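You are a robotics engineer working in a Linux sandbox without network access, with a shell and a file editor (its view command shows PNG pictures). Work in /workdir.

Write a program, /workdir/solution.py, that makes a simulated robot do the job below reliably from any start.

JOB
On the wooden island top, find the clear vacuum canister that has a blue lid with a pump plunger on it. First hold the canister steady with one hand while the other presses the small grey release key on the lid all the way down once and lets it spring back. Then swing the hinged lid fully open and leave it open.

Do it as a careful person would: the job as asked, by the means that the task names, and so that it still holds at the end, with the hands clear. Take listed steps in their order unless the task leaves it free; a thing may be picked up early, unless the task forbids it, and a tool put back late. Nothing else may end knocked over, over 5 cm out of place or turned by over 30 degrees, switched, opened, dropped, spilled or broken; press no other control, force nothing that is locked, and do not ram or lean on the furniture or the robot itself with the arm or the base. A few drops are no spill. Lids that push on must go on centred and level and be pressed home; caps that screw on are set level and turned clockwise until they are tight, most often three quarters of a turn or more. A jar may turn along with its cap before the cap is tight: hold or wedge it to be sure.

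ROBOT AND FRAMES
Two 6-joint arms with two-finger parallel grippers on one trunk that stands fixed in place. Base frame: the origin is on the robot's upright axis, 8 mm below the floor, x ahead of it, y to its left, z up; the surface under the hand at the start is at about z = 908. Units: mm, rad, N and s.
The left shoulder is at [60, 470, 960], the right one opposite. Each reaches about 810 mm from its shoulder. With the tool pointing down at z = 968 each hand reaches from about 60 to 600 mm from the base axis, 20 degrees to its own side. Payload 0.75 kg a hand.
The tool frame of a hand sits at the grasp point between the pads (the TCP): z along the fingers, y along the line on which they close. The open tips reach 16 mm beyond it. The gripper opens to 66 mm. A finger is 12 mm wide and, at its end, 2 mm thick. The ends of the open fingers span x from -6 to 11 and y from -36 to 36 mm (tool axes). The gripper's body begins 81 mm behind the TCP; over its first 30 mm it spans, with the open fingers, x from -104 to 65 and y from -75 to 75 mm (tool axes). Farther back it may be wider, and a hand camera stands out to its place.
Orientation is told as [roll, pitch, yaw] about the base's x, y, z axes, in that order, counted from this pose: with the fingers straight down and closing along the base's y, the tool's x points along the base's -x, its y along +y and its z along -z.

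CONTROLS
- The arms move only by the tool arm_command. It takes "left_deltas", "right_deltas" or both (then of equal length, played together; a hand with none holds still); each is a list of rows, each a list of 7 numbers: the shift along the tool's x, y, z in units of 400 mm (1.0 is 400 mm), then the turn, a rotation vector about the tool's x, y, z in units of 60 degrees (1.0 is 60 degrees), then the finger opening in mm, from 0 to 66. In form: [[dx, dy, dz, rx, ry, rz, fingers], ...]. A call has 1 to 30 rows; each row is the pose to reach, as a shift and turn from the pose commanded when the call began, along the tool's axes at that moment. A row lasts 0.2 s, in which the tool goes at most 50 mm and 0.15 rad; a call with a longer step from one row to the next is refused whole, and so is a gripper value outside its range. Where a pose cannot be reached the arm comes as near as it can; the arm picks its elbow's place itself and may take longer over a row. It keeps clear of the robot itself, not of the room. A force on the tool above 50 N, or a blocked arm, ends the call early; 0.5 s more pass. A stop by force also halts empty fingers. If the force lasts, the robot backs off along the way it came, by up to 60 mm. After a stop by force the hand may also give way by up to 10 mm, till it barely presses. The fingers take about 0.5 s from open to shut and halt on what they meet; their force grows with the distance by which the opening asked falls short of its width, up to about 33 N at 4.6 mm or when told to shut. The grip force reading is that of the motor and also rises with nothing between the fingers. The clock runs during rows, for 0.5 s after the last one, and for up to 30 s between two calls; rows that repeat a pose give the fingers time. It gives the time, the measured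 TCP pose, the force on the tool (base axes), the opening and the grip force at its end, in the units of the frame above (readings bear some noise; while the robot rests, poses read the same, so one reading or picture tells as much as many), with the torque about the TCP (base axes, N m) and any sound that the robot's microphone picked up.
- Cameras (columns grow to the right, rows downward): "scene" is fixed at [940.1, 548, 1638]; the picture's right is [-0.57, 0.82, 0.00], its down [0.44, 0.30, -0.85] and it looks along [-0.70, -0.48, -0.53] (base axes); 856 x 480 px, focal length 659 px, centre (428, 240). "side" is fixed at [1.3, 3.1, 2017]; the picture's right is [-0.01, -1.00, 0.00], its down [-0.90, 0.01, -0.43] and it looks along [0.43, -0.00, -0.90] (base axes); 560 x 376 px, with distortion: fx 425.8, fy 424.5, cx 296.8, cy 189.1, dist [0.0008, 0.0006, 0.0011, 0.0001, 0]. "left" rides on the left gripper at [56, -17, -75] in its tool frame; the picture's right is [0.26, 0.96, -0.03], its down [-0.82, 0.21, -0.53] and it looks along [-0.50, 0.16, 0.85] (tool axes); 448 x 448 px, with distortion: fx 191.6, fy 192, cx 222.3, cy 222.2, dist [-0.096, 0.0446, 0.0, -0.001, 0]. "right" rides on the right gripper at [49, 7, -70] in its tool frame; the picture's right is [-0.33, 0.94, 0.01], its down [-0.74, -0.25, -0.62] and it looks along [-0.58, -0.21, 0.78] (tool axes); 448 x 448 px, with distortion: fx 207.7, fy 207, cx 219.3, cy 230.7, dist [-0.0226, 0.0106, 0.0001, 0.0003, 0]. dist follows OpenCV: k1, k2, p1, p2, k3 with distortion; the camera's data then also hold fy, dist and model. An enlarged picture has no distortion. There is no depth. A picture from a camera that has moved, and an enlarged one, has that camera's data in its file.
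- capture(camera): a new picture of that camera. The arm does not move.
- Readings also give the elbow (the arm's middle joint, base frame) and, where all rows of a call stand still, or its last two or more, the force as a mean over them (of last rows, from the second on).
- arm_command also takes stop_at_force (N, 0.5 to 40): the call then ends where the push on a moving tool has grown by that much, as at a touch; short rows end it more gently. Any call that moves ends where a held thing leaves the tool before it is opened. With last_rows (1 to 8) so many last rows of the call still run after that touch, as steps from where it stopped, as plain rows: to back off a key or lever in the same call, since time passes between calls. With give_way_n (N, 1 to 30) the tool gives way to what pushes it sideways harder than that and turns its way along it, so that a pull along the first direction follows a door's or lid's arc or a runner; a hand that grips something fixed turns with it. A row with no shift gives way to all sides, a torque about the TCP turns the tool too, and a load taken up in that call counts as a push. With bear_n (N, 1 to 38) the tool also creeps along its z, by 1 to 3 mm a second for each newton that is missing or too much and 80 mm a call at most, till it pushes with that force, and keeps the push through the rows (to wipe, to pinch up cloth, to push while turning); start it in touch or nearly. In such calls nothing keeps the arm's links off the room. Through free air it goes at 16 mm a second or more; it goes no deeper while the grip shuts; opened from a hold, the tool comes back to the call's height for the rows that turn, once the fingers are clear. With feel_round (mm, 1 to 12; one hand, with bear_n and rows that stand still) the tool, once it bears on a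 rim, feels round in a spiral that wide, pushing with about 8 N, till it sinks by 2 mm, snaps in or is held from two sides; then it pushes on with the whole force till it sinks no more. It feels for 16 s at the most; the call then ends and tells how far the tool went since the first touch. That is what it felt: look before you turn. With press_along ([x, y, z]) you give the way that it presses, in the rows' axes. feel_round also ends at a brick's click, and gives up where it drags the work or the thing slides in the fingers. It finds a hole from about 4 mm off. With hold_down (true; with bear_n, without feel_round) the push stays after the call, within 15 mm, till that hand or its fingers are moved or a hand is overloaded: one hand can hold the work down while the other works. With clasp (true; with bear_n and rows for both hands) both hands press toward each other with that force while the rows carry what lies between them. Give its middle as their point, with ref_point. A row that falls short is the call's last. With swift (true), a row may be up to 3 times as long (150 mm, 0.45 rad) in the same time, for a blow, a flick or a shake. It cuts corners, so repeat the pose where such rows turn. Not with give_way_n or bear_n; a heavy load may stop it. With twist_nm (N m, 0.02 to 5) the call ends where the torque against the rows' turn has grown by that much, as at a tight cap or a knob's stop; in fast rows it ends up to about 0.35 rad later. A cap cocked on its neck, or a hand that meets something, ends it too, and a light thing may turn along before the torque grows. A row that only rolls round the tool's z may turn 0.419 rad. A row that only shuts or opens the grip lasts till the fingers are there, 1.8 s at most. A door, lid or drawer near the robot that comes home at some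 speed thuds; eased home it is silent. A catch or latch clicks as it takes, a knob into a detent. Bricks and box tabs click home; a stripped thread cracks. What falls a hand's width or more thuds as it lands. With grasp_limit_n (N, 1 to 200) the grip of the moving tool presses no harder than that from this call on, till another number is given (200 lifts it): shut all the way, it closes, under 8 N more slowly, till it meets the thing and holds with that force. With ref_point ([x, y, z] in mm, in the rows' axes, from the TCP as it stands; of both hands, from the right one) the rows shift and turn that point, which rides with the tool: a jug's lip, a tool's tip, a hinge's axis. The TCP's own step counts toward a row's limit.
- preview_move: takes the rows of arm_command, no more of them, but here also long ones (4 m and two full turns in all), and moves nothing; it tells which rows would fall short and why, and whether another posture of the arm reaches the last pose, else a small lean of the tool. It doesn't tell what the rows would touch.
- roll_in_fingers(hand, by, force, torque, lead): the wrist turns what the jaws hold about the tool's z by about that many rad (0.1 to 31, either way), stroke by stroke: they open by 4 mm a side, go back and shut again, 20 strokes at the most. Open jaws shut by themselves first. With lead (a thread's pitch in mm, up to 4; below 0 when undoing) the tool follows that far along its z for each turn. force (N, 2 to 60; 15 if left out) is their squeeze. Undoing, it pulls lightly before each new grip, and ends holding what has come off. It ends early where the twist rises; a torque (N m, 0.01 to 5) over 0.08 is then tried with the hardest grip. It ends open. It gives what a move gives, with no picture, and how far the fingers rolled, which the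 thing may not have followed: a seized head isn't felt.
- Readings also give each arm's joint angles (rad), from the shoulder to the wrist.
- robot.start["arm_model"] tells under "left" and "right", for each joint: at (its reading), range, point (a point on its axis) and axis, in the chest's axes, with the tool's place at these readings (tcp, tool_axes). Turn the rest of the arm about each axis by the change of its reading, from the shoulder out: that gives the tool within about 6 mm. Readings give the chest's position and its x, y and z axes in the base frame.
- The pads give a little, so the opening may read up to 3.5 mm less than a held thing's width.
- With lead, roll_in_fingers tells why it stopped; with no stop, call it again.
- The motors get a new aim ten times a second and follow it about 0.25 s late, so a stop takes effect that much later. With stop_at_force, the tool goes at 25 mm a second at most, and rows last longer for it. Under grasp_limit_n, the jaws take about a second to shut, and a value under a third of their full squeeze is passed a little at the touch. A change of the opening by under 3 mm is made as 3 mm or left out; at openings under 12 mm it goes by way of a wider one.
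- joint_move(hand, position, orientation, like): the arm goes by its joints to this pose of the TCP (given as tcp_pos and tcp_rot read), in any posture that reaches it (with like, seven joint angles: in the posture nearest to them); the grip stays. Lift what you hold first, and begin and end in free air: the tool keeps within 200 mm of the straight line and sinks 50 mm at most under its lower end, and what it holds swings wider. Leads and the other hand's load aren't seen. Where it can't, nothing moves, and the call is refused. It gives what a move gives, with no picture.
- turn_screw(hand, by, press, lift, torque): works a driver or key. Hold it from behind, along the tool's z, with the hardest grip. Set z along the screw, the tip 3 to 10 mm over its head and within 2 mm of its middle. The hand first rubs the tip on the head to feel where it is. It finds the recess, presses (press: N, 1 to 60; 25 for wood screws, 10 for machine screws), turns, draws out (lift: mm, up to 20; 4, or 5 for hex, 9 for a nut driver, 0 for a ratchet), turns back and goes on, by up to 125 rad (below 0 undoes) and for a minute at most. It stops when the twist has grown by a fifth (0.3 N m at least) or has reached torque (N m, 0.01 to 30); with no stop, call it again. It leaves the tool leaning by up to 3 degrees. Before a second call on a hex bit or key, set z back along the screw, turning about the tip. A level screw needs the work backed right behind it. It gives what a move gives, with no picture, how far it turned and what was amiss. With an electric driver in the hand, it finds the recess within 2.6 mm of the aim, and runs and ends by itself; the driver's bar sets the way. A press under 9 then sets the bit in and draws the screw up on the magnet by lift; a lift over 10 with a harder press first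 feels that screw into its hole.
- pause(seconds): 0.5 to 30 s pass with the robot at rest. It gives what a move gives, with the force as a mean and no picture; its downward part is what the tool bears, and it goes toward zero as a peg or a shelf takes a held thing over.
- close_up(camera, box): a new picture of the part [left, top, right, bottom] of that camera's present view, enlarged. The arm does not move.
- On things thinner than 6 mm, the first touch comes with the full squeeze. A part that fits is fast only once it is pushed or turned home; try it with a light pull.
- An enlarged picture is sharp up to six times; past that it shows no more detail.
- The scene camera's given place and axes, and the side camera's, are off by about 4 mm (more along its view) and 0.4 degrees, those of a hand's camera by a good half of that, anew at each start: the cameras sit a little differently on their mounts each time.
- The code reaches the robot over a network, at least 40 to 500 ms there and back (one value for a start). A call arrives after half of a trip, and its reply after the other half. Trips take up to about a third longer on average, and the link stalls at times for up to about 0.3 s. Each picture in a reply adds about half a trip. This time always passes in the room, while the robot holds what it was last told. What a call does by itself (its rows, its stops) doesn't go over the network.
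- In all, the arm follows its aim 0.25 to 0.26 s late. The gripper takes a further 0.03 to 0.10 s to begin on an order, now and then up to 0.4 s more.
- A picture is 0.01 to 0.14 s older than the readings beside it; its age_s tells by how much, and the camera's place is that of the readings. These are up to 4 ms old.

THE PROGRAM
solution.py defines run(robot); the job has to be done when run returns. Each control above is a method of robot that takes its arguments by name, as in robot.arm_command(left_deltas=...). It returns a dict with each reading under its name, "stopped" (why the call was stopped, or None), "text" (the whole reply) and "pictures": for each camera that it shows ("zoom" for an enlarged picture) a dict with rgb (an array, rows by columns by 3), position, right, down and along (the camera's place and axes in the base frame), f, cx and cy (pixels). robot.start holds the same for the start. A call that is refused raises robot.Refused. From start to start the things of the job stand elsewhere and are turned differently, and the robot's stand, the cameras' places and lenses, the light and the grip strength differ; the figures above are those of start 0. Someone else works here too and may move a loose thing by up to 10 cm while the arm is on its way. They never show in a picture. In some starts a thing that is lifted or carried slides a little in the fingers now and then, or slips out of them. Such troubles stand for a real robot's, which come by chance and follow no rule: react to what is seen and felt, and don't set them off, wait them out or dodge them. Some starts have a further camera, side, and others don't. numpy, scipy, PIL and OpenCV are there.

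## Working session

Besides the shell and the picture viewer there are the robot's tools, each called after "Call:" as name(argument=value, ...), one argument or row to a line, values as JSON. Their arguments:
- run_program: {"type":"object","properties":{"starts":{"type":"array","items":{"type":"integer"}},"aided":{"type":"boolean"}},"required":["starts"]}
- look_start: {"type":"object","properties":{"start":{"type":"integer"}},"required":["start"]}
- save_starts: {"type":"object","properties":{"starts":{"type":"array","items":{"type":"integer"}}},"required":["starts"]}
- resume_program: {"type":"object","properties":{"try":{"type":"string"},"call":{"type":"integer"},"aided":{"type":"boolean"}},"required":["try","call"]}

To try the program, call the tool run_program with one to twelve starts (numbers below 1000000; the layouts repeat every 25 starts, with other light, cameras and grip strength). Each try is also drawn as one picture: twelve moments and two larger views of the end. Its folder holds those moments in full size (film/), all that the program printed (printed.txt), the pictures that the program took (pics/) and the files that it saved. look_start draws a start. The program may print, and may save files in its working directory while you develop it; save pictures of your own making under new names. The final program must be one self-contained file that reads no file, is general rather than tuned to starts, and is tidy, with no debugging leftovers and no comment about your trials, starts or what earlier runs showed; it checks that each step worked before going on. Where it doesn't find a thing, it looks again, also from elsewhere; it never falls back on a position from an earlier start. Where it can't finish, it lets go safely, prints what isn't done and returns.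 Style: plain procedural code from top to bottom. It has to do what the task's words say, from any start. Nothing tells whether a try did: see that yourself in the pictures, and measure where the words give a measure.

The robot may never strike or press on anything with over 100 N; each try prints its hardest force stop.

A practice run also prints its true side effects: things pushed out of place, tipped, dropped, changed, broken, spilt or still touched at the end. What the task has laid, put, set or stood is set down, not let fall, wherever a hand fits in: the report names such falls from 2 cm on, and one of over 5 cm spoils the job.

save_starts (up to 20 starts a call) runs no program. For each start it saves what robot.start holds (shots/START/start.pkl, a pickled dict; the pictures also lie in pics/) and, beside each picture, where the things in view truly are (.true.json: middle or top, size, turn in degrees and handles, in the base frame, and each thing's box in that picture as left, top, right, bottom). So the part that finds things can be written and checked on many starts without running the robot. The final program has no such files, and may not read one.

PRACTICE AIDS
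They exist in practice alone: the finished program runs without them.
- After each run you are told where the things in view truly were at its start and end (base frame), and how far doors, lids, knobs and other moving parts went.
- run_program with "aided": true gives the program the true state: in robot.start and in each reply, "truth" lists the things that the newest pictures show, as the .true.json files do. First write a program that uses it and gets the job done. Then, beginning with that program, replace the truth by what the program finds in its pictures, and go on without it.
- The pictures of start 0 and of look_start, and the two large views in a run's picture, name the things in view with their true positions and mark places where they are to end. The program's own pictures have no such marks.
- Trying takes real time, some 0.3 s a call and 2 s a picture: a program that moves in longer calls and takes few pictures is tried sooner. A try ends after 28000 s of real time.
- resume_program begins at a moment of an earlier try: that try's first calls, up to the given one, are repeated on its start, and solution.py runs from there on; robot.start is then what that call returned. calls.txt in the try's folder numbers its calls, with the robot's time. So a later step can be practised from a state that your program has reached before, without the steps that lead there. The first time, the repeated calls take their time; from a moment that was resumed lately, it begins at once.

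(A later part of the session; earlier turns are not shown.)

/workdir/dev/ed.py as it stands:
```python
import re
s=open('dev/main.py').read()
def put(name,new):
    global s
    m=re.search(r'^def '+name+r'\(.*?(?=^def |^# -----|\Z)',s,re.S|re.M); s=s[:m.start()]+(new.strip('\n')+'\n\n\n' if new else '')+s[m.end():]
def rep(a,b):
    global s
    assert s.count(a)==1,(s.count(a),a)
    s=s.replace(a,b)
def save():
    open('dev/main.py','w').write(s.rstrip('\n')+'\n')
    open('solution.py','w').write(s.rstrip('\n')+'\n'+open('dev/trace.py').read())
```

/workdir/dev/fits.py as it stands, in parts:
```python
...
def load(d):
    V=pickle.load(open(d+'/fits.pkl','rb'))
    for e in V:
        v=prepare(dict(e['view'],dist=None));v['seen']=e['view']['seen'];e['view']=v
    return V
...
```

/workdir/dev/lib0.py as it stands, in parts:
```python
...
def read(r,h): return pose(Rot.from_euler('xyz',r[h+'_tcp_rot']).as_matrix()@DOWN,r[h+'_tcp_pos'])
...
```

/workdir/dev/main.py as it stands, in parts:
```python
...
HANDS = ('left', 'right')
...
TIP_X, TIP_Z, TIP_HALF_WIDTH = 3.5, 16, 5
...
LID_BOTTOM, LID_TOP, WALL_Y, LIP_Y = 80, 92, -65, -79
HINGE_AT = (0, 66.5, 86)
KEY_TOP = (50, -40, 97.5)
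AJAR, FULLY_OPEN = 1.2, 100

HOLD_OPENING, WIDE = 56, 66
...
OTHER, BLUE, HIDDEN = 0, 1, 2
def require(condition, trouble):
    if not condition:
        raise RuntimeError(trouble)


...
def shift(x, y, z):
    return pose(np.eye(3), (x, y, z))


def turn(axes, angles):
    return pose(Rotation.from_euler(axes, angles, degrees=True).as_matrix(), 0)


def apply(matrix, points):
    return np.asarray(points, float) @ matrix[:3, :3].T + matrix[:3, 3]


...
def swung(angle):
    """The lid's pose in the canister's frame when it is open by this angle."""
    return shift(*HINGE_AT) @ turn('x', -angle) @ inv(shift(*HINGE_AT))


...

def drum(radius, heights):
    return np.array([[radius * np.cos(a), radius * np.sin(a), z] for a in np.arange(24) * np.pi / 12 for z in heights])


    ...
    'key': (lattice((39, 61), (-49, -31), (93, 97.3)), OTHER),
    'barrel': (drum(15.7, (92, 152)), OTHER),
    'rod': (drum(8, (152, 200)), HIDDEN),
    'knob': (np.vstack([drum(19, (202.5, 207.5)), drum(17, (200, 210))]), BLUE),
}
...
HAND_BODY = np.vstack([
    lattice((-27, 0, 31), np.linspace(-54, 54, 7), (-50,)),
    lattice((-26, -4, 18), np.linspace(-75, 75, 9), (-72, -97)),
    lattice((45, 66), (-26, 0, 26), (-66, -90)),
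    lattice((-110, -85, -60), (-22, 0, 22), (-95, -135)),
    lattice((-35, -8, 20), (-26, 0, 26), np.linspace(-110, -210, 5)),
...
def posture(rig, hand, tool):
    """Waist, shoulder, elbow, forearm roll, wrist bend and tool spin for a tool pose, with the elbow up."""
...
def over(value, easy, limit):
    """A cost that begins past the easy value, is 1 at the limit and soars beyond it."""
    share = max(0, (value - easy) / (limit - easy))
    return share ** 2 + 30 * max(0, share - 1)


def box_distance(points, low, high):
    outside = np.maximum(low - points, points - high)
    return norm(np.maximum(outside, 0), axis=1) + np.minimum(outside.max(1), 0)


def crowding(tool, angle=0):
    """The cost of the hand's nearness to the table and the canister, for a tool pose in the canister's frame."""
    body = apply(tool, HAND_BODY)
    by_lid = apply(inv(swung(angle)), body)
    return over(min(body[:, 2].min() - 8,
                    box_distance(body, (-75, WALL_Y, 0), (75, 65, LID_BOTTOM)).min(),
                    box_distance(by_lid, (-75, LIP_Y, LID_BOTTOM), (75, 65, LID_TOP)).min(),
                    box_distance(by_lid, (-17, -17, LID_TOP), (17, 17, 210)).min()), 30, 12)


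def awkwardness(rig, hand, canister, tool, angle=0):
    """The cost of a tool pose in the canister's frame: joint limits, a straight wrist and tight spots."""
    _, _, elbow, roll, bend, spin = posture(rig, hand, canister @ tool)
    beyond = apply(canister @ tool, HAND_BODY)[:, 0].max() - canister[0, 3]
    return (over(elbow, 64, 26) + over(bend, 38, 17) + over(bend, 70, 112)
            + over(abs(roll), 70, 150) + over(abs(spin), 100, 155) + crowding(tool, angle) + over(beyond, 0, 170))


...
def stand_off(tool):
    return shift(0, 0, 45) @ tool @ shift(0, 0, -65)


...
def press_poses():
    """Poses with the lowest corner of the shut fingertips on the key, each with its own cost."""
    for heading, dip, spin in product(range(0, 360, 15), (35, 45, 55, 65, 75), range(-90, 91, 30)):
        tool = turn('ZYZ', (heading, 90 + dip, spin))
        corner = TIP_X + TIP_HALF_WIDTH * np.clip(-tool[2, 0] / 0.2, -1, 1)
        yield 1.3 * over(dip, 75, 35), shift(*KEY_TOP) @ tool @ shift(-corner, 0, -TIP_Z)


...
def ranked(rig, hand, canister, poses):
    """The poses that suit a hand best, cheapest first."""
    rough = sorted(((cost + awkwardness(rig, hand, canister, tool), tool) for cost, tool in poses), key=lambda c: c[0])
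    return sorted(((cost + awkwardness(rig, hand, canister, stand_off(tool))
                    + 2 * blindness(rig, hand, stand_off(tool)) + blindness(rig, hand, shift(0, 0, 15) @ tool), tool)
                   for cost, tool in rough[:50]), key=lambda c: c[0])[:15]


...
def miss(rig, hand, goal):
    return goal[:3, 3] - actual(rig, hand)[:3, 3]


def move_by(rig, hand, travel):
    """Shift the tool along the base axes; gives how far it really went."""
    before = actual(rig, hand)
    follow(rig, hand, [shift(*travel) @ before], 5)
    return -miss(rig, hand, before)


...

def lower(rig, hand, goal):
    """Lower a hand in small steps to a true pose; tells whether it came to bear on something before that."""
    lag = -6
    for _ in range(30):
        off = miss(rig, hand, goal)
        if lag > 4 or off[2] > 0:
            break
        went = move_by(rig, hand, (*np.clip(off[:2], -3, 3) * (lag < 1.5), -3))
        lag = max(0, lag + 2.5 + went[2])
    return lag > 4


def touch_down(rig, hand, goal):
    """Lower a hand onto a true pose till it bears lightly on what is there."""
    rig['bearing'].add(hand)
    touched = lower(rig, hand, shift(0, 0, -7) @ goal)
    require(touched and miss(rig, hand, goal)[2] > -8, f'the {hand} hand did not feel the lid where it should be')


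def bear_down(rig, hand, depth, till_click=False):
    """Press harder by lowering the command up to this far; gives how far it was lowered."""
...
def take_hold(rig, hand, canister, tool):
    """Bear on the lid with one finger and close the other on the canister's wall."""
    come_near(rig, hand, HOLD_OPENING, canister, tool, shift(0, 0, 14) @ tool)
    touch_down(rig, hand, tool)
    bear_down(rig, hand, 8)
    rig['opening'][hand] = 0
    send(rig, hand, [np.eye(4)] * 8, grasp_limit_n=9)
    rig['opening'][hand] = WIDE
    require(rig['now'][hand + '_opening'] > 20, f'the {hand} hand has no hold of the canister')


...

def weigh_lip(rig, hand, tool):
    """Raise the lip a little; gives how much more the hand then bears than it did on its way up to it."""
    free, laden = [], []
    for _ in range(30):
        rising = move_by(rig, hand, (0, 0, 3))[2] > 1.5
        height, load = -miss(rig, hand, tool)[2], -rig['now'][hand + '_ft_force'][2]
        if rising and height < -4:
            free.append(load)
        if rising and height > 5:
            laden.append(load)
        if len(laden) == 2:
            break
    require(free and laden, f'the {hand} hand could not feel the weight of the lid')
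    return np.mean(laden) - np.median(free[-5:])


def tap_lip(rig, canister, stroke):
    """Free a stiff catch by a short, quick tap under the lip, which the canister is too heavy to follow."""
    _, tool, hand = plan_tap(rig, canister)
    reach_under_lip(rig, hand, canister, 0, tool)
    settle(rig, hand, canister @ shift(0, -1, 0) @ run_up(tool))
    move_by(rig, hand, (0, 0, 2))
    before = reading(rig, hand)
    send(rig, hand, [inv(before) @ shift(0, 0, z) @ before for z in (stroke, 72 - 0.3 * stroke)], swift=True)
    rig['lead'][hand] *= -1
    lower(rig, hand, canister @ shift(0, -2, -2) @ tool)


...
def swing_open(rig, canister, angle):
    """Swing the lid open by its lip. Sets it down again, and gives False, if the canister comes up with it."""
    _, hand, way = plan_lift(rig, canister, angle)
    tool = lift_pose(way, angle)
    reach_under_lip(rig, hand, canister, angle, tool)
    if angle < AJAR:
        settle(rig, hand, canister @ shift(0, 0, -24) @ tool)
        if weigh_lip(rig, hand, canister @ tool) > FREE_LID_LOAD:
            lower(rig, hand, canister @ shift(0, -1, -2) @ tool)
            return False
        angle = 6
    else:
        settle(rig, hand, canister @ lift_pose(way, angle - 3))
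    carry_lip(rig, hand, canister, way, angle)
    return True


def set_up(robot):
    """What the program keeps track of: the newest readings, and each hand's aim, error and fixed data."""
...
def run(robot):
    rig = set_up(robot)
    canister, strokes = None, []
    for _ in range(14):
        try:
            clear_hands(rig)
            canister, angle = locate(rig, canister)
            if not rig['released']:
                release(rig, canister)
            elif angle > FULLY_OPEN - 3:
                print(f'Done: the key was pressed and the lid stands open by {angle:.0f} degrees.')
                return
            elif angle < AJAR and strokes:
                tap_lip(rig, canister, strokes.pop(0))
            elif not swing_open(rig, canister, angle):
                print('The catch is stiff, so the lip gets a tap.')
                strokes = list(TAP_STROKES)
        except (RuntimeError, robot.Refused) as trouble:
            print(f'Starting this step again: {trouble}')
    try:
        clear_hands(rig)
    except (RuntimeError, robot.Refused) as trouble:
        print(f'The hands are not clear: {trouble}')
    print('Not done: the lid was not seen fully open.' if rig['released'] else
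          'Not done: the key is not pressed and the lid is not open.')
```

```bash
cd /workdir && cat > dev/tr.sh <<'E'
#!/bin/bash
sed 's/key -\?0.0 //; s/op 6[56].[0-9] [0-9.]* //; s/array//g; s/\.0\([],]\)/\1/g; s/lid -\?0.0 //' $1/trace.txt | tr -s ' ' | cut -c1-${2:-150}
E
chmod +x dev/tr.sh; dev/tr.sh runs/020_start14 | head -50; for s in 12 14 15 18; do echo == $s; dev/tr.sh runs/020_start$s | grep "^## [mw]" ; done
```

```text
## spot (([393.6, 67.4, 935.9]), 46.4) [0.78, 0.92] 
## measure_lid [(([393.3, 67.6, 936.7]), 46.5), -0.82] [0.79, 0.97] 
## plan_release [4.47, 'right', (([-68.4, -20.8, 89.3]), -81.3), 'left', (([ 50.7, -28.9, 111.8]), -22.8)] [0.79, 0.97] 
11.9 r swing_<come_n 28 [-119.2 -36.8 150.5] [-72.9 -36.7 181.8] F [-11 -13 -8] op 55.9 0.1 [396, 74, 949] 46.0 0 
13.0 r settle<come_n 1 [-116.2 -36.3 154.9] [-70.4 -36.2 187. ] F [-5 -4 -9] op 55.9 0.1 [396, 74, 949] 46.0 0 
 sight right 4 0.9 E [-2.4 -5.2 28.5] [ 2.2 -2.2 6.2]
16.8 r settle<come_n 11 [-82.6 -21.3 77.1] [-37. -21.3 109.4] F [4 3 8] op 55.9 0.1 [396, 74, 949] 46.0 0 
18.1 r settle<come_n 1 [-82. -18.8 72.2] [-36. -18.7 103.9] F [-13 -18 -6] op 55.9 0.1 [396, 74, 949] 46.0 0 
 sight right 5 0.9 E [ 2.9 -7.5 31.3] [ 1.6 -2.4 7. ]
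19.9 r settle<come_n 1 [-80.4 -20.8 70.7] [-34.5 -20.3 102.6] F [11 14 4] op 55.9 0.0 [396, 74, 949] 46.0 0 
21.0 r settle<come_n 1 [-81.1 -20.5 68.3] [-35.1 -20.3 100.1] F [13 17 3] op 55.9 0.1 [396, 74, 949] 46.0 0 
22.4 r settle<come_n 1 [-82.8 -19.1 70.7] [-36.7 -19.3 102.3] F [ 2 2 -8] op 55.9 0.1 [396, 74, 949] 46.0 0 
23.6 r settle<come_n 1 [-81.3 -18.8 75.7] [-35.7 -19.3 108.1] F [ 4 7 -3] op 55.9 0.1 [396, 74, 949] 46.0 0 
24.7 r lower<touch_ 1 [-82.9 -19.2 72.6] [-37.1 -19.6 104.8] F [12 19 3] op 55.9 0.1 [396, 74, 949] 46.0 0 
26.1 r lower<touch_ 2 [-81.8 -20.5 71.5] [-36.2 -20.9 103.9] F [4 7 3] op 55.9 0.1 [396, 74, 949] 46.0 0 
27.2 r lower<touch_ 1 [-81.1 -19.9 71.2] [-35.6 -20.5 103.8] F [6 8 7] op 55.9 0.1 [396, 74, 949] 46.0 0 
28.4 r lower<touch_ 1 [-81.3 -19.8 69.5] [-36. -20.4 102.1] F [5 6 6] op 55.9 0.0 [396, 74, 949] 46.0 0 
30.6 r rise<clear_ 6 [-81.9 -20. 80.4] [-36.2 -20. 112.5] F [ -1 -2 -10] op 55.9 0.0 [396, 74, 949] 46.0 0 
32.7 r clear_ 6 [-118.2 -37.8 179. ] [-72.6 -37.6 211.3] F [ 0 -1 -10] op 55.9 0.0 [396, 74, 949] 46.0 0 
39.7 r swing_<clear_ 30 [-481.5 -319.4 202. ] [-440.9 -281.1 204. ] F [14 1 9] op 55.9 0.0 [396, 74, 949] 46.0 0 
## measure_lid [(([393.3, 67.5, 936.8]), 46.5), -0.82] [0.79, 0.96] ('true', -0, [396, 74, 949], 46, 0)
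## plan_release [4.47, 'right', (([-68.4, -20.8, 89.3]), -81.3), 'left', (([ 50.7, -28.9, 111.8]), -22.8)] [0.79, 0.96] ('true', -0, [396, 74, 949], 4
48.6 r swing_<come_n 27 [-120.9 -36.8 152.1] [-74.8 -36.6 183.6] F [-11 -14 -8] op 55.9 0.0 [396, 74, 949] 46.0 0 
49.9 r settle<come_n 1 [-116.3 -35.8 156.5] [-70.6 -35.4 188.7] F [-12 -14 -8] op 55.9 0.1 [396, 74, 949] 46.0 0 
 sight right 8 0.89 E [-2.2 -5.2 28.6] [ 2. -2.2 6.2]
53.5 r settle<come_n 10 [-80.6 -21.6 75.3] [-35. -21.7 107.6] F [2 2 6] op 55.9 0.1 [396, 74, 949] 46.0 0 
 sight right 9 0.94 E [ 3.2 -8.1 31.5] [ 1.5 -2.3 7. ]
55.4 r settle<come_n 1 [-80.7 -20.2 71.8] [-34.8 -20. 103.8] F [10 12 5] op 55.9 0.1 [396, 74, 949] 46.0 0 
56.6 r lower<touch_ 1 [-82.1 -19.2 66.9] [-36.1 -19.2 98.7] F [11 14 4] op 55.9 0.1 [396, 74, 949] 46.0 0 
57.8 r lower<touch_ 1 [-82.2 -19.1 65.2] [-36.3 -19.1 97.1] F [4 9 5] op 55.9 0.1 [396, 74, 949] 46.0 0 
58.9 r lower<touch_ 1 [-81.8 -19.9 64.8] [-36. -19.8 96.9] F [2 3 5] op 55.9 0.1 [396, 74, 949] 46.0 0 
60.1 r lower<touch_ 1 [-82.3 -20.2 62.7] [-36.5 -20.1 94.8] F [2 3 8] op 55.9 0.2 [396, 74, 949] 46.0 0 
61.2 r lower<touch_ 1 [-82.5 -20.5 60.2] [-36.6 -20.4 92.3] F [2 5 9] op 55.9 0.0 [396, 74, 949] 46.0 0 
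62.6 r lower<touch_ 1 [-81.5 -20.4 59.5] [-35.9 -20.3 91.9] F [ 6 7 12] op 55.9 0.1 [396, 74, 949] 47.0 0 
63.7 r bear_d<take_h 1 [-80.4 -20. 58.8] [-34.9 -20. 91.7] F [ 5 7 15] op 56.2 0.9 [397, 75, 949] 47.0 0 
64.8 r bear_d<take_h 1 [-80.1 -19.8 58.5] [-34.8 -19.9 91.8] F [ 6 8 17] op 56.2 0.4 [397, 75, 949] 47.0 0 
72.3 r take_h<releas 8 [-74.2 -19.6 62.9] [-36.3 -19.7 92. ] F [ 6 8 11] op 47.7 6.2 [397, 75, 949] 47.0 0 
79.3 l swing_<come_n 30 [ 78. -6.2 186.3] F [-16 10 -8] op 0.0 23.9 [397, 75, 949] 47.0 0 
80.5 l settle<come_n 1 [ 77.4 -8. 185.6] F [17 -9 9] op 0.0 24.2 [397, 75, 949] 47.0 0 
 sight left 10 0.86 E [-5.8 -7.5 21.3] [ 2.4 -2.4 -2.7]
83.9 l settle<come_n 9 [ 47. -37. 122.2] F [ 4 -2 6] op 0.0 24.0 [397, 75, 949] 47.0 0 
85.0 l settle<come_n 1 [ 45.8 -38.4 116.4] F [-2 2 4] op 0.0 24.2 [397, 75, 949] 47.0 0 
 sight left 11 0.88 E [-6.7 -9.3 24.5] [ 2.4 -2.4 -2.7]
86.8 l settle<come_n 1 [ 44.2 -38.6 115.8] F [12 -8 5] op 0.0 24.7 [397, 75, 949] 47.0 0 
88.1 l lower<touch_ 1 [ 45.3 -38.2 112. ] F [ 1 -2 0] op 0.0 24.3 [397, 75, 949] 47.0 0 
89.2 l lower<touch_ 1 [ 45.9 -38.4 111.4] F [-3 -1 3] op 0.0 23.9 [397, 75, 949] 47.0 0 
90.4 l lower<touch_ 1 [ 45.8 -37.7 109.5] F [ 4 -2 8] op 0.0 24.3 [397, 75, 949] 47.0 0 
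91.5 l lower<touch_ 1 [ 45.9 -37.5 107.3] F [ 3 -3 7] op 0.0 24.6 [397, 75, 949] 47.0 0 
92.7 l lower<touch_ 1 [ 45.8 -37.7 104.1] F [ 3 -1 7] op 0.0 24.1 [397, 75, 949] 47.0 0 
93.8 l lower<touch_ 1 [ 46. -38.2 100.9] F [ 4 -2 6] op 0.0 24.5 [397, 75, 949] 47.0 0 
== 12
## measure_lid [(([469.8, -64.6, 918.9]), 24.5), -0.34] [0.85, 0.98] 
## measure_lid [(([469.9, -64.9, 919.1]), 24.6), -0.44] [0.84, 0.98] ('true', -0, [475, -59, 940], 25, 0)
## weigh_lip 6.75 [0.92, 0.93] ('true', 0.1, [474, -60, 943], 25, 3)
## measure_lid [(([469.7, -69.6, 919.1]), 24.5), -0.48] [0.86, 0.95] ('true', -0, [475, -64, 940], 24, 0)
## measure_lid [(([469.5, -69.6, 919.3]), 24.5), 2.09] [0.89, 0.99] ('true', 2.6, [475, -64, 940], 24, 0)
## measure_lid [(([470.8, -69. , 915.5]), 24.6), 23.07] [0.74, 0.96] ('true', 23.4, [475, -64, 940], 24, 0)
## measure_lid [(([481.7, -82.8, 911.5]), 25.4), 91.07] [0.85, 0.44] ('true', 90.9, [475, -64, 940], 24, 0)
## measure_lid [(([472.8, -69. , 908.7]), 24.3), 100.07] [0.95, 0.99] ('true', 100, [475, -64, 940], 24, 0)
== 14
## measure_lid [(([393.3, 67.6, 936.7]), 46.5), -0.82] [0.79, 0.97] 
## measure_lid [(([393.3, 67.5, 936.8]), 46.5), -0.82] [0.79, 0.96] ('true', -0, [396, 74, 949], 46, 0)
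## measure_lid [(([396. , 67. , 936.9]), 45.4), -0.83] [0.79, 0.96] ('true', -0, [398, 73, 949], 45, 0)
## weigh_lip 7.3 [0.91, 0.97] ('true', 0.1, [398, 70, 955], 46, 5)
## measure_lid None [0.01, 0] ('true', -0, [452, -70, 949], 61, 0)
## measure_lid [(([448.6, -73.4, 936.7]), 61.1), -1.17] [0.86, 0.98] ('true', -0, [452, -70, 949], 61, 0)
## measure_lid [(([448.4, -73.5, 936.9]), 61.0), 1.54] [0.83, 0.97] ('true', 2.6, [452, -70, 949], 61, 0)
## measure_lid [(([448.6, -72.7, 933.3]), 61.2), 24.11] [0.76, 0.93] ('true', 24.9, [452, -70, 949], 61, 0)
## measure_lid [(([464. , -73.5, 924.4]), 61.5), 89.7] [0.93, 0.91] ('true', 90.1, [452, -70, 949], 61, 0)
## measure_lid [(([465.2, -74.6, 926.4]), 61.2), 98.85] [0.99, 0.93] ('true', 100, [451, -70, 949], 61, 0)
== 15
## measure_lid [(([473.3, -14.6, 911.9]), -25.3), -0.41] [0.97, 0.98] 
## measure_lid [(([473.3, -15. , 913.2]), -25.4), -0.24] [0.96, 0.99] ('true', -0, [476, -13, 943], -25, 0)
## weigh_lip 6.35 [0.9, 0.89] ('true', 0.2, [477, -12, 946], -25, 3)
## measure_lid [(([473.8, -16.8, 913.6]), -24.3), -0.25] [0.96, 0.99] ('true', -0, [477, -15, 943], -24, 0)
## measure_lid [(([473.8, -16.7, 913.4]), -24.3), 7.18] [0.95, 0.95] ('true', 6.8, [477, -15, 943], -24, 0)
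## measure_lid [(([475.1, -16.5, 910.3]), -24.0), 19.84] [0.55, 0.95] ('true', 20.2, [477, -15, 943], -24, 0)
## measure_lid [(([476.4, -16.6, 903.9]), -24.3), 94.3] [0.5, 0.88] ('true', 94.1, [477, -15, 943], -24, 0)
## measure_lid [(([465. , -14.6, 912.1]), -27.3), 99.04] [1, 1] ('true', 100, [476, -8, 943], -27, 0)
== 18
## measure_lid [(([520.9, 201.3, 912.4]), 13.2), -0.77] [0.84, 0.87] 
## measure_lid [(([520.5, 199.9, 915.1]), 13.3), -0.81] [0.85, 0.87] ('true', -0, [529, 207, 935], 13, 0)
## weigh_lip 0.45 [0.88, 0.77] ('true', 6, [528, 214, 935], 11, 0)
## measure_lid [(([520.6, 208.5, 901. ]), 10.3), 25.04] [0.92, 0.86] ('true', 25.2, [528, 214, 935], 11, 0)
## measure_lid [(([526.8, 205.5, 904.9]), 11.0), 90.68] [0.91, 0.73] ('true', 90.6, [528, 214, 935], 11, 0)
## measure_lid [(([527.6, 205.1, 905.6]), 11.0), 100.09] [0.92, 0.91] ('true', 100, [528, 215, 935], 11, 0)
```

```bash
cd /workdir && dev/tr.sh runs/020_start14 | grep -A14 -B3 "^## weigh"; echo; dev/tr.sh runs/020_start18 | awk '/plan_lift/{exit} {print}' | tail -32 | cut -c1-120
```

```text
183.0 r weigh_<swing_ 1 [-46.2 -69.8 78.2] [-43.7 -41.6 137.8] F [ 0 2 -17] lid 0.1 [398, 72, 952] 45.0 2 
184.2 r weigh_<swing_ 1 [-46.4 -69.4 81.9] [-43.9 -41.2 141.5] F [ 0 1 -17] lid 0.1 [398, 71, 953] 46.0 4 
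185.3 r weigh_<swing_ 1 [-46.2 -69.5 85.7] [-43.7 -41.3 145.3] F [ -1 2 -17] lid 0.1 [398, 70, 955] 46.0 5 
## weigh_lip 7.3 [0.91, 0.97] ('true', 0.1, [398, 70, 955], 46, 5)
186.7 r lower<swing_ 2 [-46.2 -69.7 86.2] [-43.9 -41.9 145.8] F [13 10 -4] lid 0.1 [398, 70, 955] 46.0 5 
187.8 r lower<swing_ 1 [-46.8 -70. 85. ] [-44.5 -42.3 144.8] F [11 10 -4] lid 0.1 [398, 70, 955] 46.0 5 
189.0 r lower<swing_ 1 [-47.5 -70.8 83.6] [-45.5 -43. 143.3] F [ 8 9 -3] lid 0.1 [398, 69, 954] 46.0 4 
190.2 r lower<swing_ 1 [-47.2 -70.8 84.1] [-45.5 -43. 143.8] F [ 2 5 -2] lid 0.1 [399, 69, 954] 46.0 4 
192.4 r clear_ 6 [ -92.2 -115.8 139.7] [-89.9 -87.9 199.3] F [ 0 3 -17] lid 0.1 [410, -16, 980] 56.0 36 
197.1 r swing_<clear_ 18 [-482.4 -329.1 208.7] [-436. -283. 211.6] F [ 2 0 -9] [452, -70, 949] 61.0 0 
## measure_lid None [0.01, 0] ('true', -0, [452, -70, 949], 61, 0)
## spot (([448.7, -73.5, 935.5]), 61.0) [0.84, 0.94] ('true', -0, [452, -70, 949], 61, 0)
## measure_lid [(([448.6, -73.4, 936.7]), 61.1), -1.17] [0.86, 0.98] ('true', -0, [452, -70, 949], 61, 0)
## plan_tap [5.64, (([-53.8, -62.4, 108.7]), 140.7), 'right'] [0.86, 0.98] ('true', -0, [452, -70, 949], 61, 0)
207.1 r swing_<come_n 15 [ -92.1 -108.8 145.6] [-91.2 -71.2 199.3] F [-20 -5 -5] [452, -70, 949] 61.0 0 
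208.3 r settle<come_n 1 [ -89.5 -108.7 145.9] [-89.8 -70.9 199.4] F [4 0 6] [452, -70, 949] 61.0 0 
 sight right 22 0.99 E [ 1.1 -9.6 39.9] [-2.1 -4. 4. ]
212.1 r settle<come_n 11 [-46. -99.5 67.7] [-45.6 -62.2 121.5] F [-20 -8 -1] [452, -70, 949] 61.0 0 

24.5 r bear_d<take_h 1 [-80.7 -40.3 45.7] [-49.2 -40.5 92.5] F [2 5 9] op 56.4 1.3 [529, 208, 935] 13.0 0 
25.4 r bear_d<take_h 1 [-80.1 -40.4 44.6] [-48.7 -40.6 92.3] F [ 6 12 11] op 57.1 2.6 [529, 208, 935] 13.0 0 
32.5 r take_h<releas 8 [-74.9 -41. 52.7] [-49.9 -41.3 91.9] F [ 9 17 13] op 46.5 7.5 [529, 207, 935] 13.0 0 
38.0 l swing_<come_n 24 [ 61.8 10.8 179.6] F [-28 5 -10] op 0.0 22.3 [529, 207, 935] 13.0 0 
38.9 l settle<come_n 1 [ 60.9 9.3 185.9] F [-25 4 -9] op 0.0 21.8 [529, 207, 935] 13.0 0 
 sight left 6 0.93 E [-7.3 1.7 29.8] [-0.6 -3.1 -2.5]
41.9 l settle<come_n 10 [ 46.8 -41.3 117. ] F [4 0 7] op 0.0 21.5 [529, 207, 935] 13.0 0 
 sight left 7 0.73 E [-4.2 2.3 30.4] [-2.4 -3. -4.3]
43.6 l settle<come_n 1 [ 46.7 -42.6 117. ] F [-27 7 -6] op 0.0 22.0 [529, 207, 935] 13.0 0 
44.5 l lower<touch_ 1 [ 46.3 -42.9 116. ] F [ 7 -1 7] op 0.0 22.0 [529, 207, 935] 13.0 0 
45.4 l lower<touch_ 1 [ 46.5 -42.5 113.9] F [ 4 -1 6] op 0.0 22.0 [529, 207, 935] 13.0 0 
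46.3 l lower<touch_ 1 [ 47.2 -40.9 110.1] F [ 5 -1 6] op 0.0 22.2 [529, 207, 935] 13.0 0 
47.2 l lower<touch_ 1 [ 47.5 -41.1 107.4] F [5 0 6] op 0.0 21.9 [529, 207, 935] 13.0 0 
48.1 l lower<touch_ 1 [ 47.9 -41.4 104. ] F [7 0 7] op 0.0 21.6 [529, 207, 935] 13.0 0 
49.0 l lower<touch_ 1 [ 47.3 -43.3 103. ] F [26 -6 8] op 0.0 21.9 key 0.6 [529, 207, 935] 13.0 0 
49.9 l lower<touch_ 1 [ 46.3 -43. 102.7] F [28 -6 8] op 0.0 22.0 key 0.7 [529, 207, 935] 13.0 0 
51.4 l lower<touch_ 1 [ 46.4 -42.8 102. ] F [17 -3 11] op 0.0 21.6 key 1.2 [529, 207, 935] 13.0 0 
52.3 l bear_d<press_ 1 [ 46.2 -42.6 100.9] F [21 -5 15] op 0.0 21.7 key 2.1 [529, 207, 935] 13.0 0 {'heard': 'click'}
53.2 l bear_d<press_ 1 [ 46.2 -42.6 100.7] F [18 -3 16] op 0.0 22.0 key 2.3 [529, 207, 935] 13.0 0 
54.1 l bear_d<press_ 1 [ 46.3 -43. 100. ] F [19 -3 19] op 0.0 22.1 key 2.8 [529, 207, 935] 13.0 0 
55.0 l bear_d<press_ 1 [ 46.2 -42.9 99.6] F [18 -3 20] op 0.0 21.8 key 3.0 [529, 207, 935] 13.0 0 
55.9 l bear_d<press_ 1 [ 46. -42.8 99.5] F [16 -2 21] op 0.0 21.9 key 3.0 [529, 207, 935] 13.0 0 
56.8 l bear_d<press_ 1 [ 46.1 -42.6 99.5] F [15 -1 24] op 0.0 21.4 key 3.0 [529, 207, 935] 13.0 0 
58.7 l rise<clear_ 6 [ 44.5 -40. 103.5] F [-22 6 -1] op 0.0 22.4 [529, 207, 935] 13.0 0 
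60.4 l rise<clear_ 5 [ 45.2 -39.7 118.5] F [-25 6 -6] op 0.0 21.6 [529, 207, 935] 13.0 0 
62.3 l clear_ 6 [ 59.8 10.1 192.2] F [-30 4 -11] op 0.0 22.4 [529, 207, 935] 13.0 0 
67.8 l swing_<clear_ 24 [-203.1 145.1 301.9] F [ 13 -10 15] op 0.0 22.1 [529, 207, 935] 13.0 0 
69.7 r rise<clear_ 6 [-82.5 -42.9 45.4] [-44.3 -43.3 99.3] F [ -8 -15 -5] [529, 207, 935] 13.0 0 
71.4 r rise<clear_ 5 [-82.5 -42.5 58.5] [-43.9 -42.6 112.1] F [-4 -9 -7] [529, 207, 935] 13.0 0 
73.3 r clear_ 6 [-129.6 -72.8 128.3] [-90.9 -72.4 181.7] F [12 22 0] [529, 207, 935] 13.0 0 
78.8 r swing_<clear_ 24 [-379.5 -640.4 227.6] [-364.8 -576.1 230.8] F [12 0 8] [529, 207, 935] 13.0 0 
## measure_lid [(([520.5, 199.9, 915.1]), 13.3), -0.81] [0.85, 0.87] ('true', -0, [529, 207, 935], 13, 0)
```

View /workdir/runs/020_start14/film.png

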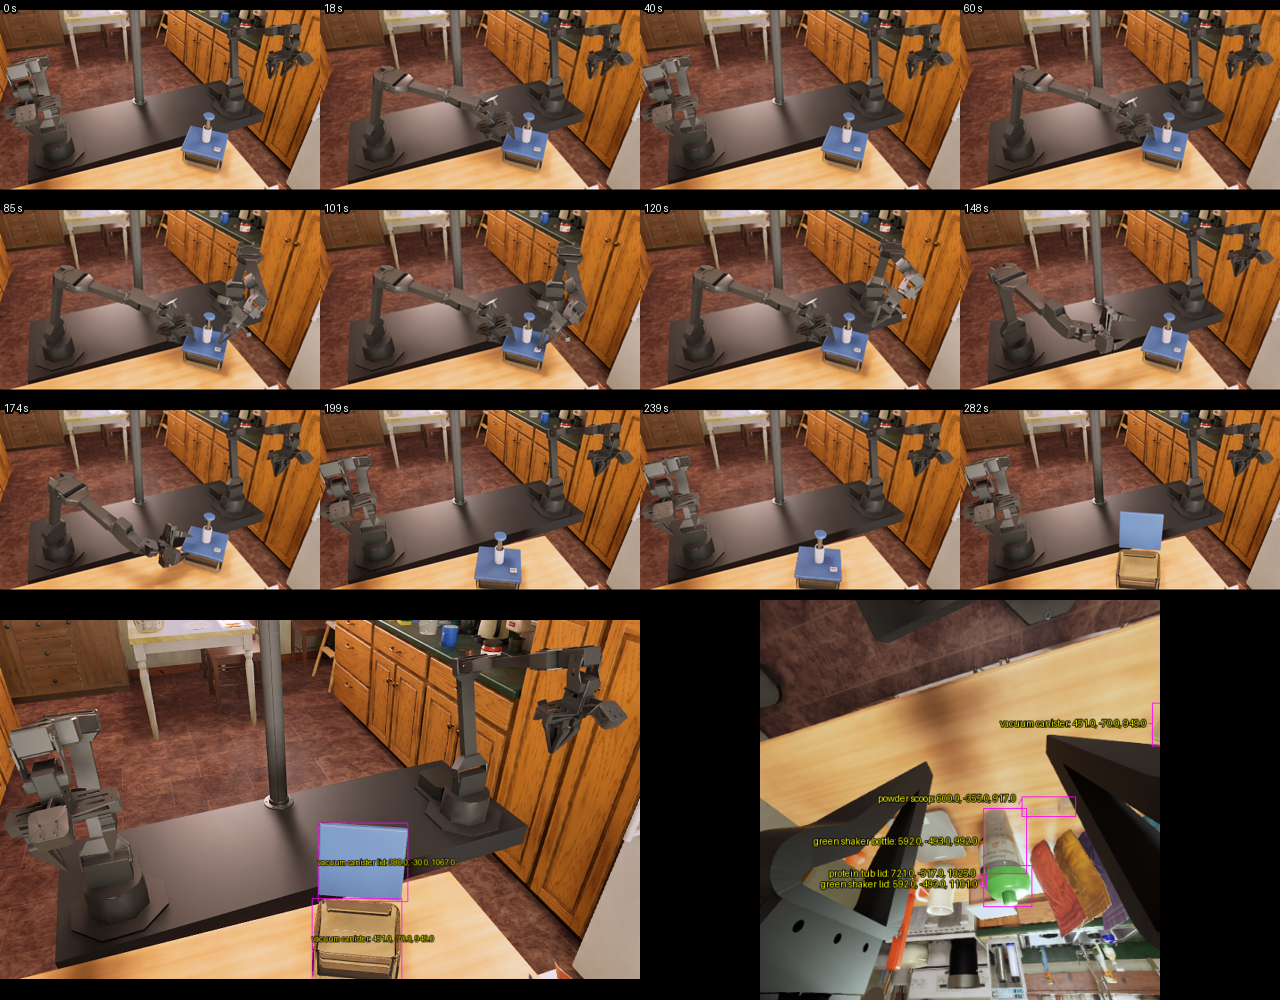

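```bash
cd /workdir && dev/tr.sh runs/020_start18 | awk '/plan_lift/{n=1} n' | head -20 | cut -c1-130; python3 - <<'E'
import json,pickle,types
exec(open('dev/main.py').read())
np.set_printoptions(suppress=True,precision=1)
for i in (18,):
    s=pickle.load(open(f'shots/{i}/start.pkl','rb'))
    c=[t for t in json.load(open(f'shots/{i}/pics/000_side.true.json'))['things'] if t['name']=='vacuum canister'][0]
    rig=set_up(types.SimpleNamespace(start=s));C=shift(*(np.array(c['centre'])-[0,0,40]))@turn('z',c['yaw'])
    for h in HANDS:
        for n,p in (('hold',hold_poses),('press',press_poses)):
            cost,T=ranked(rig,h,C,p())[0]
            print(h,n,round(cost,1),T[:3,3],T[:3,2],posture(rig,h,C@T),'crowd',round(crowding(T),1),round(crowding(stand_off(T)),1),'beyond',round(apply(C@T,HAND_BODY)[:,0].max()-C[0,3]))
print({tuple([t for t in json.load(open(f'shots/{i}/pics/000_side.true.json'))['things'] if t['name']=='vacuum canister'][0]['size']) for i in range(40)})
E
```

```text
## plan_lift [4.44, 'left', (-45, 35, 60, 180, 0, 20)] [0.85, 0.87] ('true', -0, [529, 207, 935], 13, 0)
83.1 l swing_<come_n 12 [-105.5 -98.7 137.8] [-105.2 -60.6 191.6] F [-11 25 -6] [529, 207, 935] 13.0 0 
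84.0 l settle<come_n 1 [-98.5 -97.2 134.5] [-99. -59.8 188.9] F [-7 13 -1] [529, 207, 935] 13.0 0 
 sight left 10 0.88 E [-4. 3.2 7.5] [ 0.5 4.2 -1.8]
86.6 l settle<come_n 8 [ -45.6 -100.9 68.8] [-45.6 -62.7 122.7] F [ 2 -5 5] [529, 207, 935] 13.0 0 
 sight left 11 0.77 E [-6.4 3.5 6.5] [ 0.4 7.4 -2. ]
87.8 l settle<come_n 1 [ -44.5 -101.2 52.5] [-43.8 -64.8 107.5] F [ 14 -26 -4] [529, 207, 935] 13.0 0 
88.9 l settle<come_n 2 [-44.7 -97.9 64.5] [-45. -60.8 119.1] F [ 2 0 -8] [529, 207, 935] 13.0 0 
89.8 l settle<come_n 1 [ -44.3 -101.6 69.3] [-44.1 -63.4 123.1] F [ 0 1 -7] [529, 207, 935] 13.0 0 
91.1 l settle<reach_ 3 [-45.9 -78.6 59.1] [-45.8 -40.4 112.9] F [ 12 -22 -4] [529, 207, 935] 13.0 0 
92.3 l settle<swing_ 2 [-46.2 -73.7 53.6] [-46.2 -35.3 107.2] F [ 11 -22 -2] [529, 208, 935] 13.0 0 
93.2 l settle<swing_ 1 [-46.8 -71.1 52.3] [-46.9 -32.8 106.1] F [ 4 -10 2] [528, 211, 935] 12.0 0 
94.1 l settle<swing_ 1 [-46.8 -71. 52.2] [-46.9 -32.7 106. ] F [-5 1 4] [528, 211, 935] 12.0 0 
95.0 l settle<swing_ 1 [-43.3 -70.8 49.5] [-43.4 -32.9 103.5] F [ 1 -6 6] [529, 211, 935] 12.0 0 
96.1 l weigh_<swing_ 2 [-43.1 -69.7 49.9] [-43.2 -31.9 104. ] F [-7 9 -4] [529, 212, 935] 12.0 0 
97.0 l weigh_<swing_ 1 [-43.1 -69.7 49.9] [-43.2 -31.9 104. ] F [-3 4 -6] [529, 212, 935] 12.0 0 
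98.2 l weigh_<swing_ 1 [-42.9 -69.1 50.1] [-42.7 -31.6 104.4] F [-3 5 -6] [529, 212, 935] 11.0 0 
99.2 l weigh_<swing_ 1 [-42.2 -68.8 51.3] [-42. -31.5 105.7] F [-2 2 -7] [529, 213, 935] 11.0 0 
100.1 l weigh_<swing_ 1 [-42.2 -68.6 51.4] [-41.9 -31.3 105.8] F [ 2 -5 -7] [528, 213, 935] 11.0 0 
101.0 l weigh_<swing_ 1 [-42.3 -68.1 51.6] [-41.8 -31.2 106.3] F [ 2 -2 -9] [528, 213, 935] 11.0 0 
left hold 0.6 [-73.5 -23.5  83.5] [ 0.7  0.  -0.7] [-51.6  61.3  82.5  49.3  57.4   1.8] crowd 0 0 beyond -58
left press 26.6 [ 48.2 -30.3 112.7] [-0.2 -0.8 -0.6] [-12.6  37.5  42.1 -55.2  78.7 117.7] crowd 21.3 0 beyond 130
right hold 2.5 [-78.7 -47.   78. ] [ 0.7  0.5 -0.5] [ 59.3  29.7  37.2 -23.8  24.6 -43.3] crowd 0 0 beyond -46
right press 49.7 [ 43.3 -43.2 114. ] [ 0.4  0.6 -0.7] [ 46.7  15.2   0.   20.2  64.7 -58.2] crowd 0.2 0 beyond 112
{(150.0, 130.0, 80.0)}
```

```bash
cd /workdir && python3 - <<'E'
import json,pickle,types
exec(open('dev/main.py').read())
np.set_printoptions(suppress=True,precision=1,linewidth=200)
i=18
s=pickle.load(open(f'shots/{i}/start.pkl','rb'))
c=[t for t in json.load(open(f'shots/{i}/pics/000_side.true.json'))['things'] if t['name']=='vacuum canister'][0]
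rig=set_up(types.SimpleNamespace(start=s));C=shift(*(np.array(c['centre'])-[0,0,40]))@turn('z',c['yaw'])
R=[]
for heading, dip, spin in product(range(195, 375, 5), (15,25,35, 45, 55, 65, 75), range(-180, 180, 15)):
    tool = turn('ZYZ', (heading, 90 + dip, spin))
    corner = TIP_X + TIP_HALF_WIDTH * np.clip(-tool[2, 0] / 0.2, -1, 1)
    T=shift(*KEY_TOP) @ tool @ shift(-corner, 0, -TIP_Z)
    R.append((awkwardness(rig,'left',C,T)+1.3*over(dip,75,35),awkwardness(rig,'left',C,T),heading,dip,spin,crowding(T),*posture(rig,'left',C@T),apply(C@T,HAND_BODY)[:,0].max()-C[0,3]))
print(np.array(sorted(R)[:8]));print(np.array(sorted(R,key=lambda r:r[1])[:6]))
E
```

```text
[[   6.4    5.7  250.    45.    75.     1.9  -14.6   33.2   29.5  -44.6   87.2  157.   128.2]
 [  11.8   11.   255.    45.    75.     8.5  -14.9   37.5   37.5  -44.3   80.9  155.8  122.7]
 [  12.2   11.5  245.    45.    75.     0.7  -14.4   27.1   18.1  -45.1   94.7  156.9  133.1]
 [  15.6   14.3  245.    35.  -165.     7.2  -11.9   25.3   20.1  -55.1   93.   -79.1  154.5]
 [  16.9   15.6  250.    35.    30.    14.1  -12.4   33.    33.8  -54.9   85.1  117.6  136.1]
 [  17.4   16.1  245.    35.    15.     9.3  -12.3   25.9   20.4  -55.1   92.9  100.3  149. ]
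 [  17.4   16.1  250.    35.  -165.    14.5  -12.    31.7   32.4  -54.9   85.5  -77.3  147.5]
 [  17.5   16.2  245.    35.    60.    13.4  -12.1   28.5   25.9  -55.    91.4  147.8  137.9]]
[[   6.4    5.7  250.    45.    75.     1.9  -14.6   33.2   29.5  -44.6   87.2  157.   128.2]
 [  17.5    5.7  245.    25.   165.     3.6  -10.    25.3   26.4  -65.    91.3 -103.2  154.9]
 [  18.7    6.9  245.    25.   150.     4.8  -10.    25.1   26.1  -65.    91.4 -118.3  153.9]
 [  21.3    9.5  245.    25.  -180.     7.5  -10.    25.4   26.7  -65.    91.3  -88.   154.5]
 [  11.8   11.   255.    45.    75.     8.5  -14.9   37.5   37.5  -44.3   80.9  155.8  122.7]
 [  12.2   11.5  245.    45.    75.     0.7  -14.4   27.1   18.1  -45.1   94.7  156.9  133.1]]
```

```bash
cd /workdir && python3 - <<'E'
exec(open('dev/ed.py').read())
put('crowding','''
def crowding(tool, angle=0):
    """The cost of the hand's nearness to the table and the canister, for a tool pose in the canister's frame."""
    body = apply(tool, HAND_BODY)
    by_lid = apply(inv(swung(angle)), body)
    by_pump = np.column_stack([norm(by_lid[:, :2], axis=1), by_lid[:, 2]])
    gaps = [body[:, 2] - 8,
            box_distance(body, (-75, WALL_Y, 0), (75, 65, LID_BOTTOM)),
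            box_distance(by_lid, (-75, LIP_Y, LID_BOTTOM), (75, 65, LID_TOP))]
    gaps += [box_distance(by_pump, (-radius, low), (radius, high)) for radius, low, high in (BARREL, ROD, KNOB)]
    return over(np.min(gaps), 30, 12)
''')
rep("KEY_TOP = (50, -40, 97.5)\n","KEY_TOP = (50, -40, 97.5)\nBARREL, ROD, KNOB = (15.7, 92, 152), (8, 152, 200), (19, 200, 210)  # radius, bottom, top\n")
rep("""    'barrel': (drum(15.7, (92, 152)), OTHER),
    'rod': (drum(8, (152, 200)), HIDDEN),
    'knob': (np.vstack([drum(19, (202.5, 207.5)), drum(17, (200, 210))]), BLUE),""","""    'barrel': (drum(*BARREL), OTHER),
    'rod': (drum(*ROD), HIDDEN),
    'knob': (np.vstack([drum(*np.add(KNOB, bevel)) for bevel in ((0, 2.5, -2.5), (-2, 0, 0))]), BLUE),""")
rep("def drum(radius, heights):","def drum(radius, *heights):")
rep("product(range(0, 360, 15), (35, 45, 55, 65, 75), range(-90, 91, 30))","product(range(0, 360, 10), (35, 45, 55, 65), range(-90, 91, 20))")
rep("AJAR, FULLY_OPEN = 1.2, 100","AJAR, FULLY_OPEN = 0.9, 100")
rep("angle > FULLY_OPEN - 3:","angle > FULLY_OPEN - 2.5:")
put('lower','''
def lower(rig, hand, goal):
    """Lower a hand in small steps to a true pose, or till it bears lightly on something before that."""
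    lag = -6
    for _ in range(40):
        off = miss(rig, hand, goal)
        if lag > 7 or off[2] > 0:
            break
        went = move_by(rig, hand, (*np.clip(off[:2], -3, 3) * (lag < 1.5), -3))
        lag = max(0, lag + 2 + went[2])
    if off[2] <= 0:
        rig['bearing'].add(hand)
''')
put('touch_down','''
def touch_down(rig, hand, goal):
    """Lower a hand onto a true pose till it bears lightly on what is there."""
    lower(rig, hand, shift(0, 0, -8) @ goal)
    require(hand in rig['bearing'] and miss(rig, hand, goal)[2] > -8,
            f'the {hand} hand did not feel the lid where it should be')
''')
rep("    bear_down(rig, hand, 8)\n","")
rep('''def weigh_lip(''','''def set_lip_down(rig, hand, canister, tool):
    """Lower the finger till it is free of the lip, then draw it out."""
    lower(rig, hand, canister @ shift(0, -2, -10) @ tool)
    if hand not in rig['bearing']:
        move_by(rig, hand, -20 * canister[:3, 1])


def weigh_lip(''')
rep("    lower(rig, hand, canister @ shift(0, -2, -2) @ tool)\n","    set_lip_down(rig, hand, canister, tool)\n")
rep("lower(rig, hand, canister @ shift(0, -1, -2) @ tool)\n","set_lip_down(rig, hand, canister, tool)\n")
save()
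E
OMP_NUM_THREADS=1 python3 dev/tpath.py | sed -n '1p;2p;11p;13p;15p;19p;20p'; dev/tr.sh runs/020_start15 | awk '/plan_tap/{n=1} n' | sed -n '8,26p' | cut -c1-130
```

```text
0 2.0 0.8 1.7: | r can 62 tab 129 green shaker lid 33 | l can 44 tab 176 | l can 70 tab 144 | l can 56 tab 120
1 1.7 1.1 2.6: | r can 67 tab 119 green shaker lid 29 | l can 63 tab 191 | l can 70 tab 144 | l can 70 tab 144
10 1.9 0.8 2.1: | r can 62 tab 129 green shaker lid 63 | l can 64 tab 184 | l can 70 tab 144 | l can 70 tab 144
12 4.3 2.4 1.9: | l can 61 tab 115 | r can 44 tab 168 | r can 62 tab 135 | r can 62 tab 135
14 4.1 3.9 3.3: | r can 49 tab 150 | l can 37 tab 182 | r can 62 tab 135 | r can 56 tab 124
18 22.9 3.4 3.8: | r can 59 tab 115 | l can 13 tab 164 | r can 62 tab 135 | l can 52 tab 122
19 3.3 1.5 2.5: | l can 57 tab 134 whey protein pouch 44 | r can 45 tab 191 | l can 68 tab 141 | r can 56 tab 124
127.5 r settle<come_n 1 [ -2.5 -95.8 67.7] [ -2.3 -67.8 127.4] F [-12 -6 -1] [477, -15, 943] -24.0 0 
128.4 r settle<come_n 1 [ -0. -96. 68.9] [ -0.1 -68.4 128.7] F [-4 -2 -4] [477, -15, 943] -24.0 0 
129.8 r settle<reach_ 3 [ 3. -74.9 60.1] [ 2.7 -47.1 119.8] F [-10 -9 1] [477, -15, 943] -24.0 0 
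131.1 r settle<tap_li 3 [ -1.7 -67.3 37.7] [ -1.5 -39.2 97.3] F [2 1 6] [477, -15, 943] -24.0 0 
132.0 r settle<tap_li 1 [ -1.8 -66.7 33.2] [ -1.5 -38.5 92.8] F [-3 -1 5] [477, -15, 943] -24.0 0 
133.0 r settle<tap_li 1 [ 0.4 -66.4 34.7] [ 0.3 -38.9 94.5] F [6 6 0] [477, -15, 943] -24.0 0 
133.9 r tap_li 1 [ 1.5 -67.4 34.6] [ 1.3 -39.3 94.2] F [-5 -2 -4] [477, -15, 943] -24.0 0 
135.0 r tap_li 2 [ 4.1 -64.8 90. ] [ 2.8 -37.8 150.1] F [7 5 2] lid 6.8 [477, -15, 943] -24.0 0 
135.9 r lower<tap_li 1 [ 5.8 -68.6 87.8] [ 4.7 -41.7 147.9] F [16 8 -2] lid 6.8 [477, -15, 943] -24.0 0 
137.1 r lower<tap_li 2 [ 2.5 -68.6 84.9] [ 1.4 -41.7 145.1] F [ 9 4 -2] lid 6.8 [477, -15, 943] -24.0 0 
138.0 r lower<tap_li 1 [ 0.5 -67.6 84.2] [ -0.9 -41.1 144.5] F [6 2 2] lid 6.8 [477, -15, 943] -24.0 0 
138.9 r lower<tap_li 1 [ -0.7 -67.1 83.9] [ -1.9 -40.6 144.3] F [6 2 3] lid 6.8 [477, -15, 943] -24.0 0 
139.8 r lower<tap_li 1 [ -1.7 -67. 83.9] [ -3.6 -40.9 144.3] F [2 1 6] lid 6.8 [477, -15, 943] -24.0 0 
141.8 r clear_ 6 [ -2. -126. 149.4] [ -3.4 -99.4 209.7] F [ 0 2 -9] lid 6.8 [477, -15, 943] -24.0 0 
147.3 r swing_<clear_ 24 [ 38.5 -518. 229.4] [ 11.2 -458. 230.4] F [ 2 2 -9] lid 6.8 [477, -15, 943] -24.0 0 
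## measure_lid [(([473.8, -16.7, 913.4]), -24.3), 7.18] [0.95, 0.95] ('true', 6.8, [477, -15, 943], -24, 0)
## plan_lift [2.11, 'right', (-45, 15, -15, 180, 15, 0)] [0.95, 0.95] ('true', 6.8, [477, -15, 943], -24, 0)
154.0 r swing_<come_n 24 [ -28.8 -129.1 156.5] [ -29.1 -112.6 220.3] F [2 0 5] lid 6.8 [477, -15, 943] -24.0 0 
155.0 r settle<come_n 1 [ -28. -128. 155.7] [ -28.2 -112.2 219.7] F [1 4 6] lid 6.8 [477, -15, 943] -24.0 0 
```

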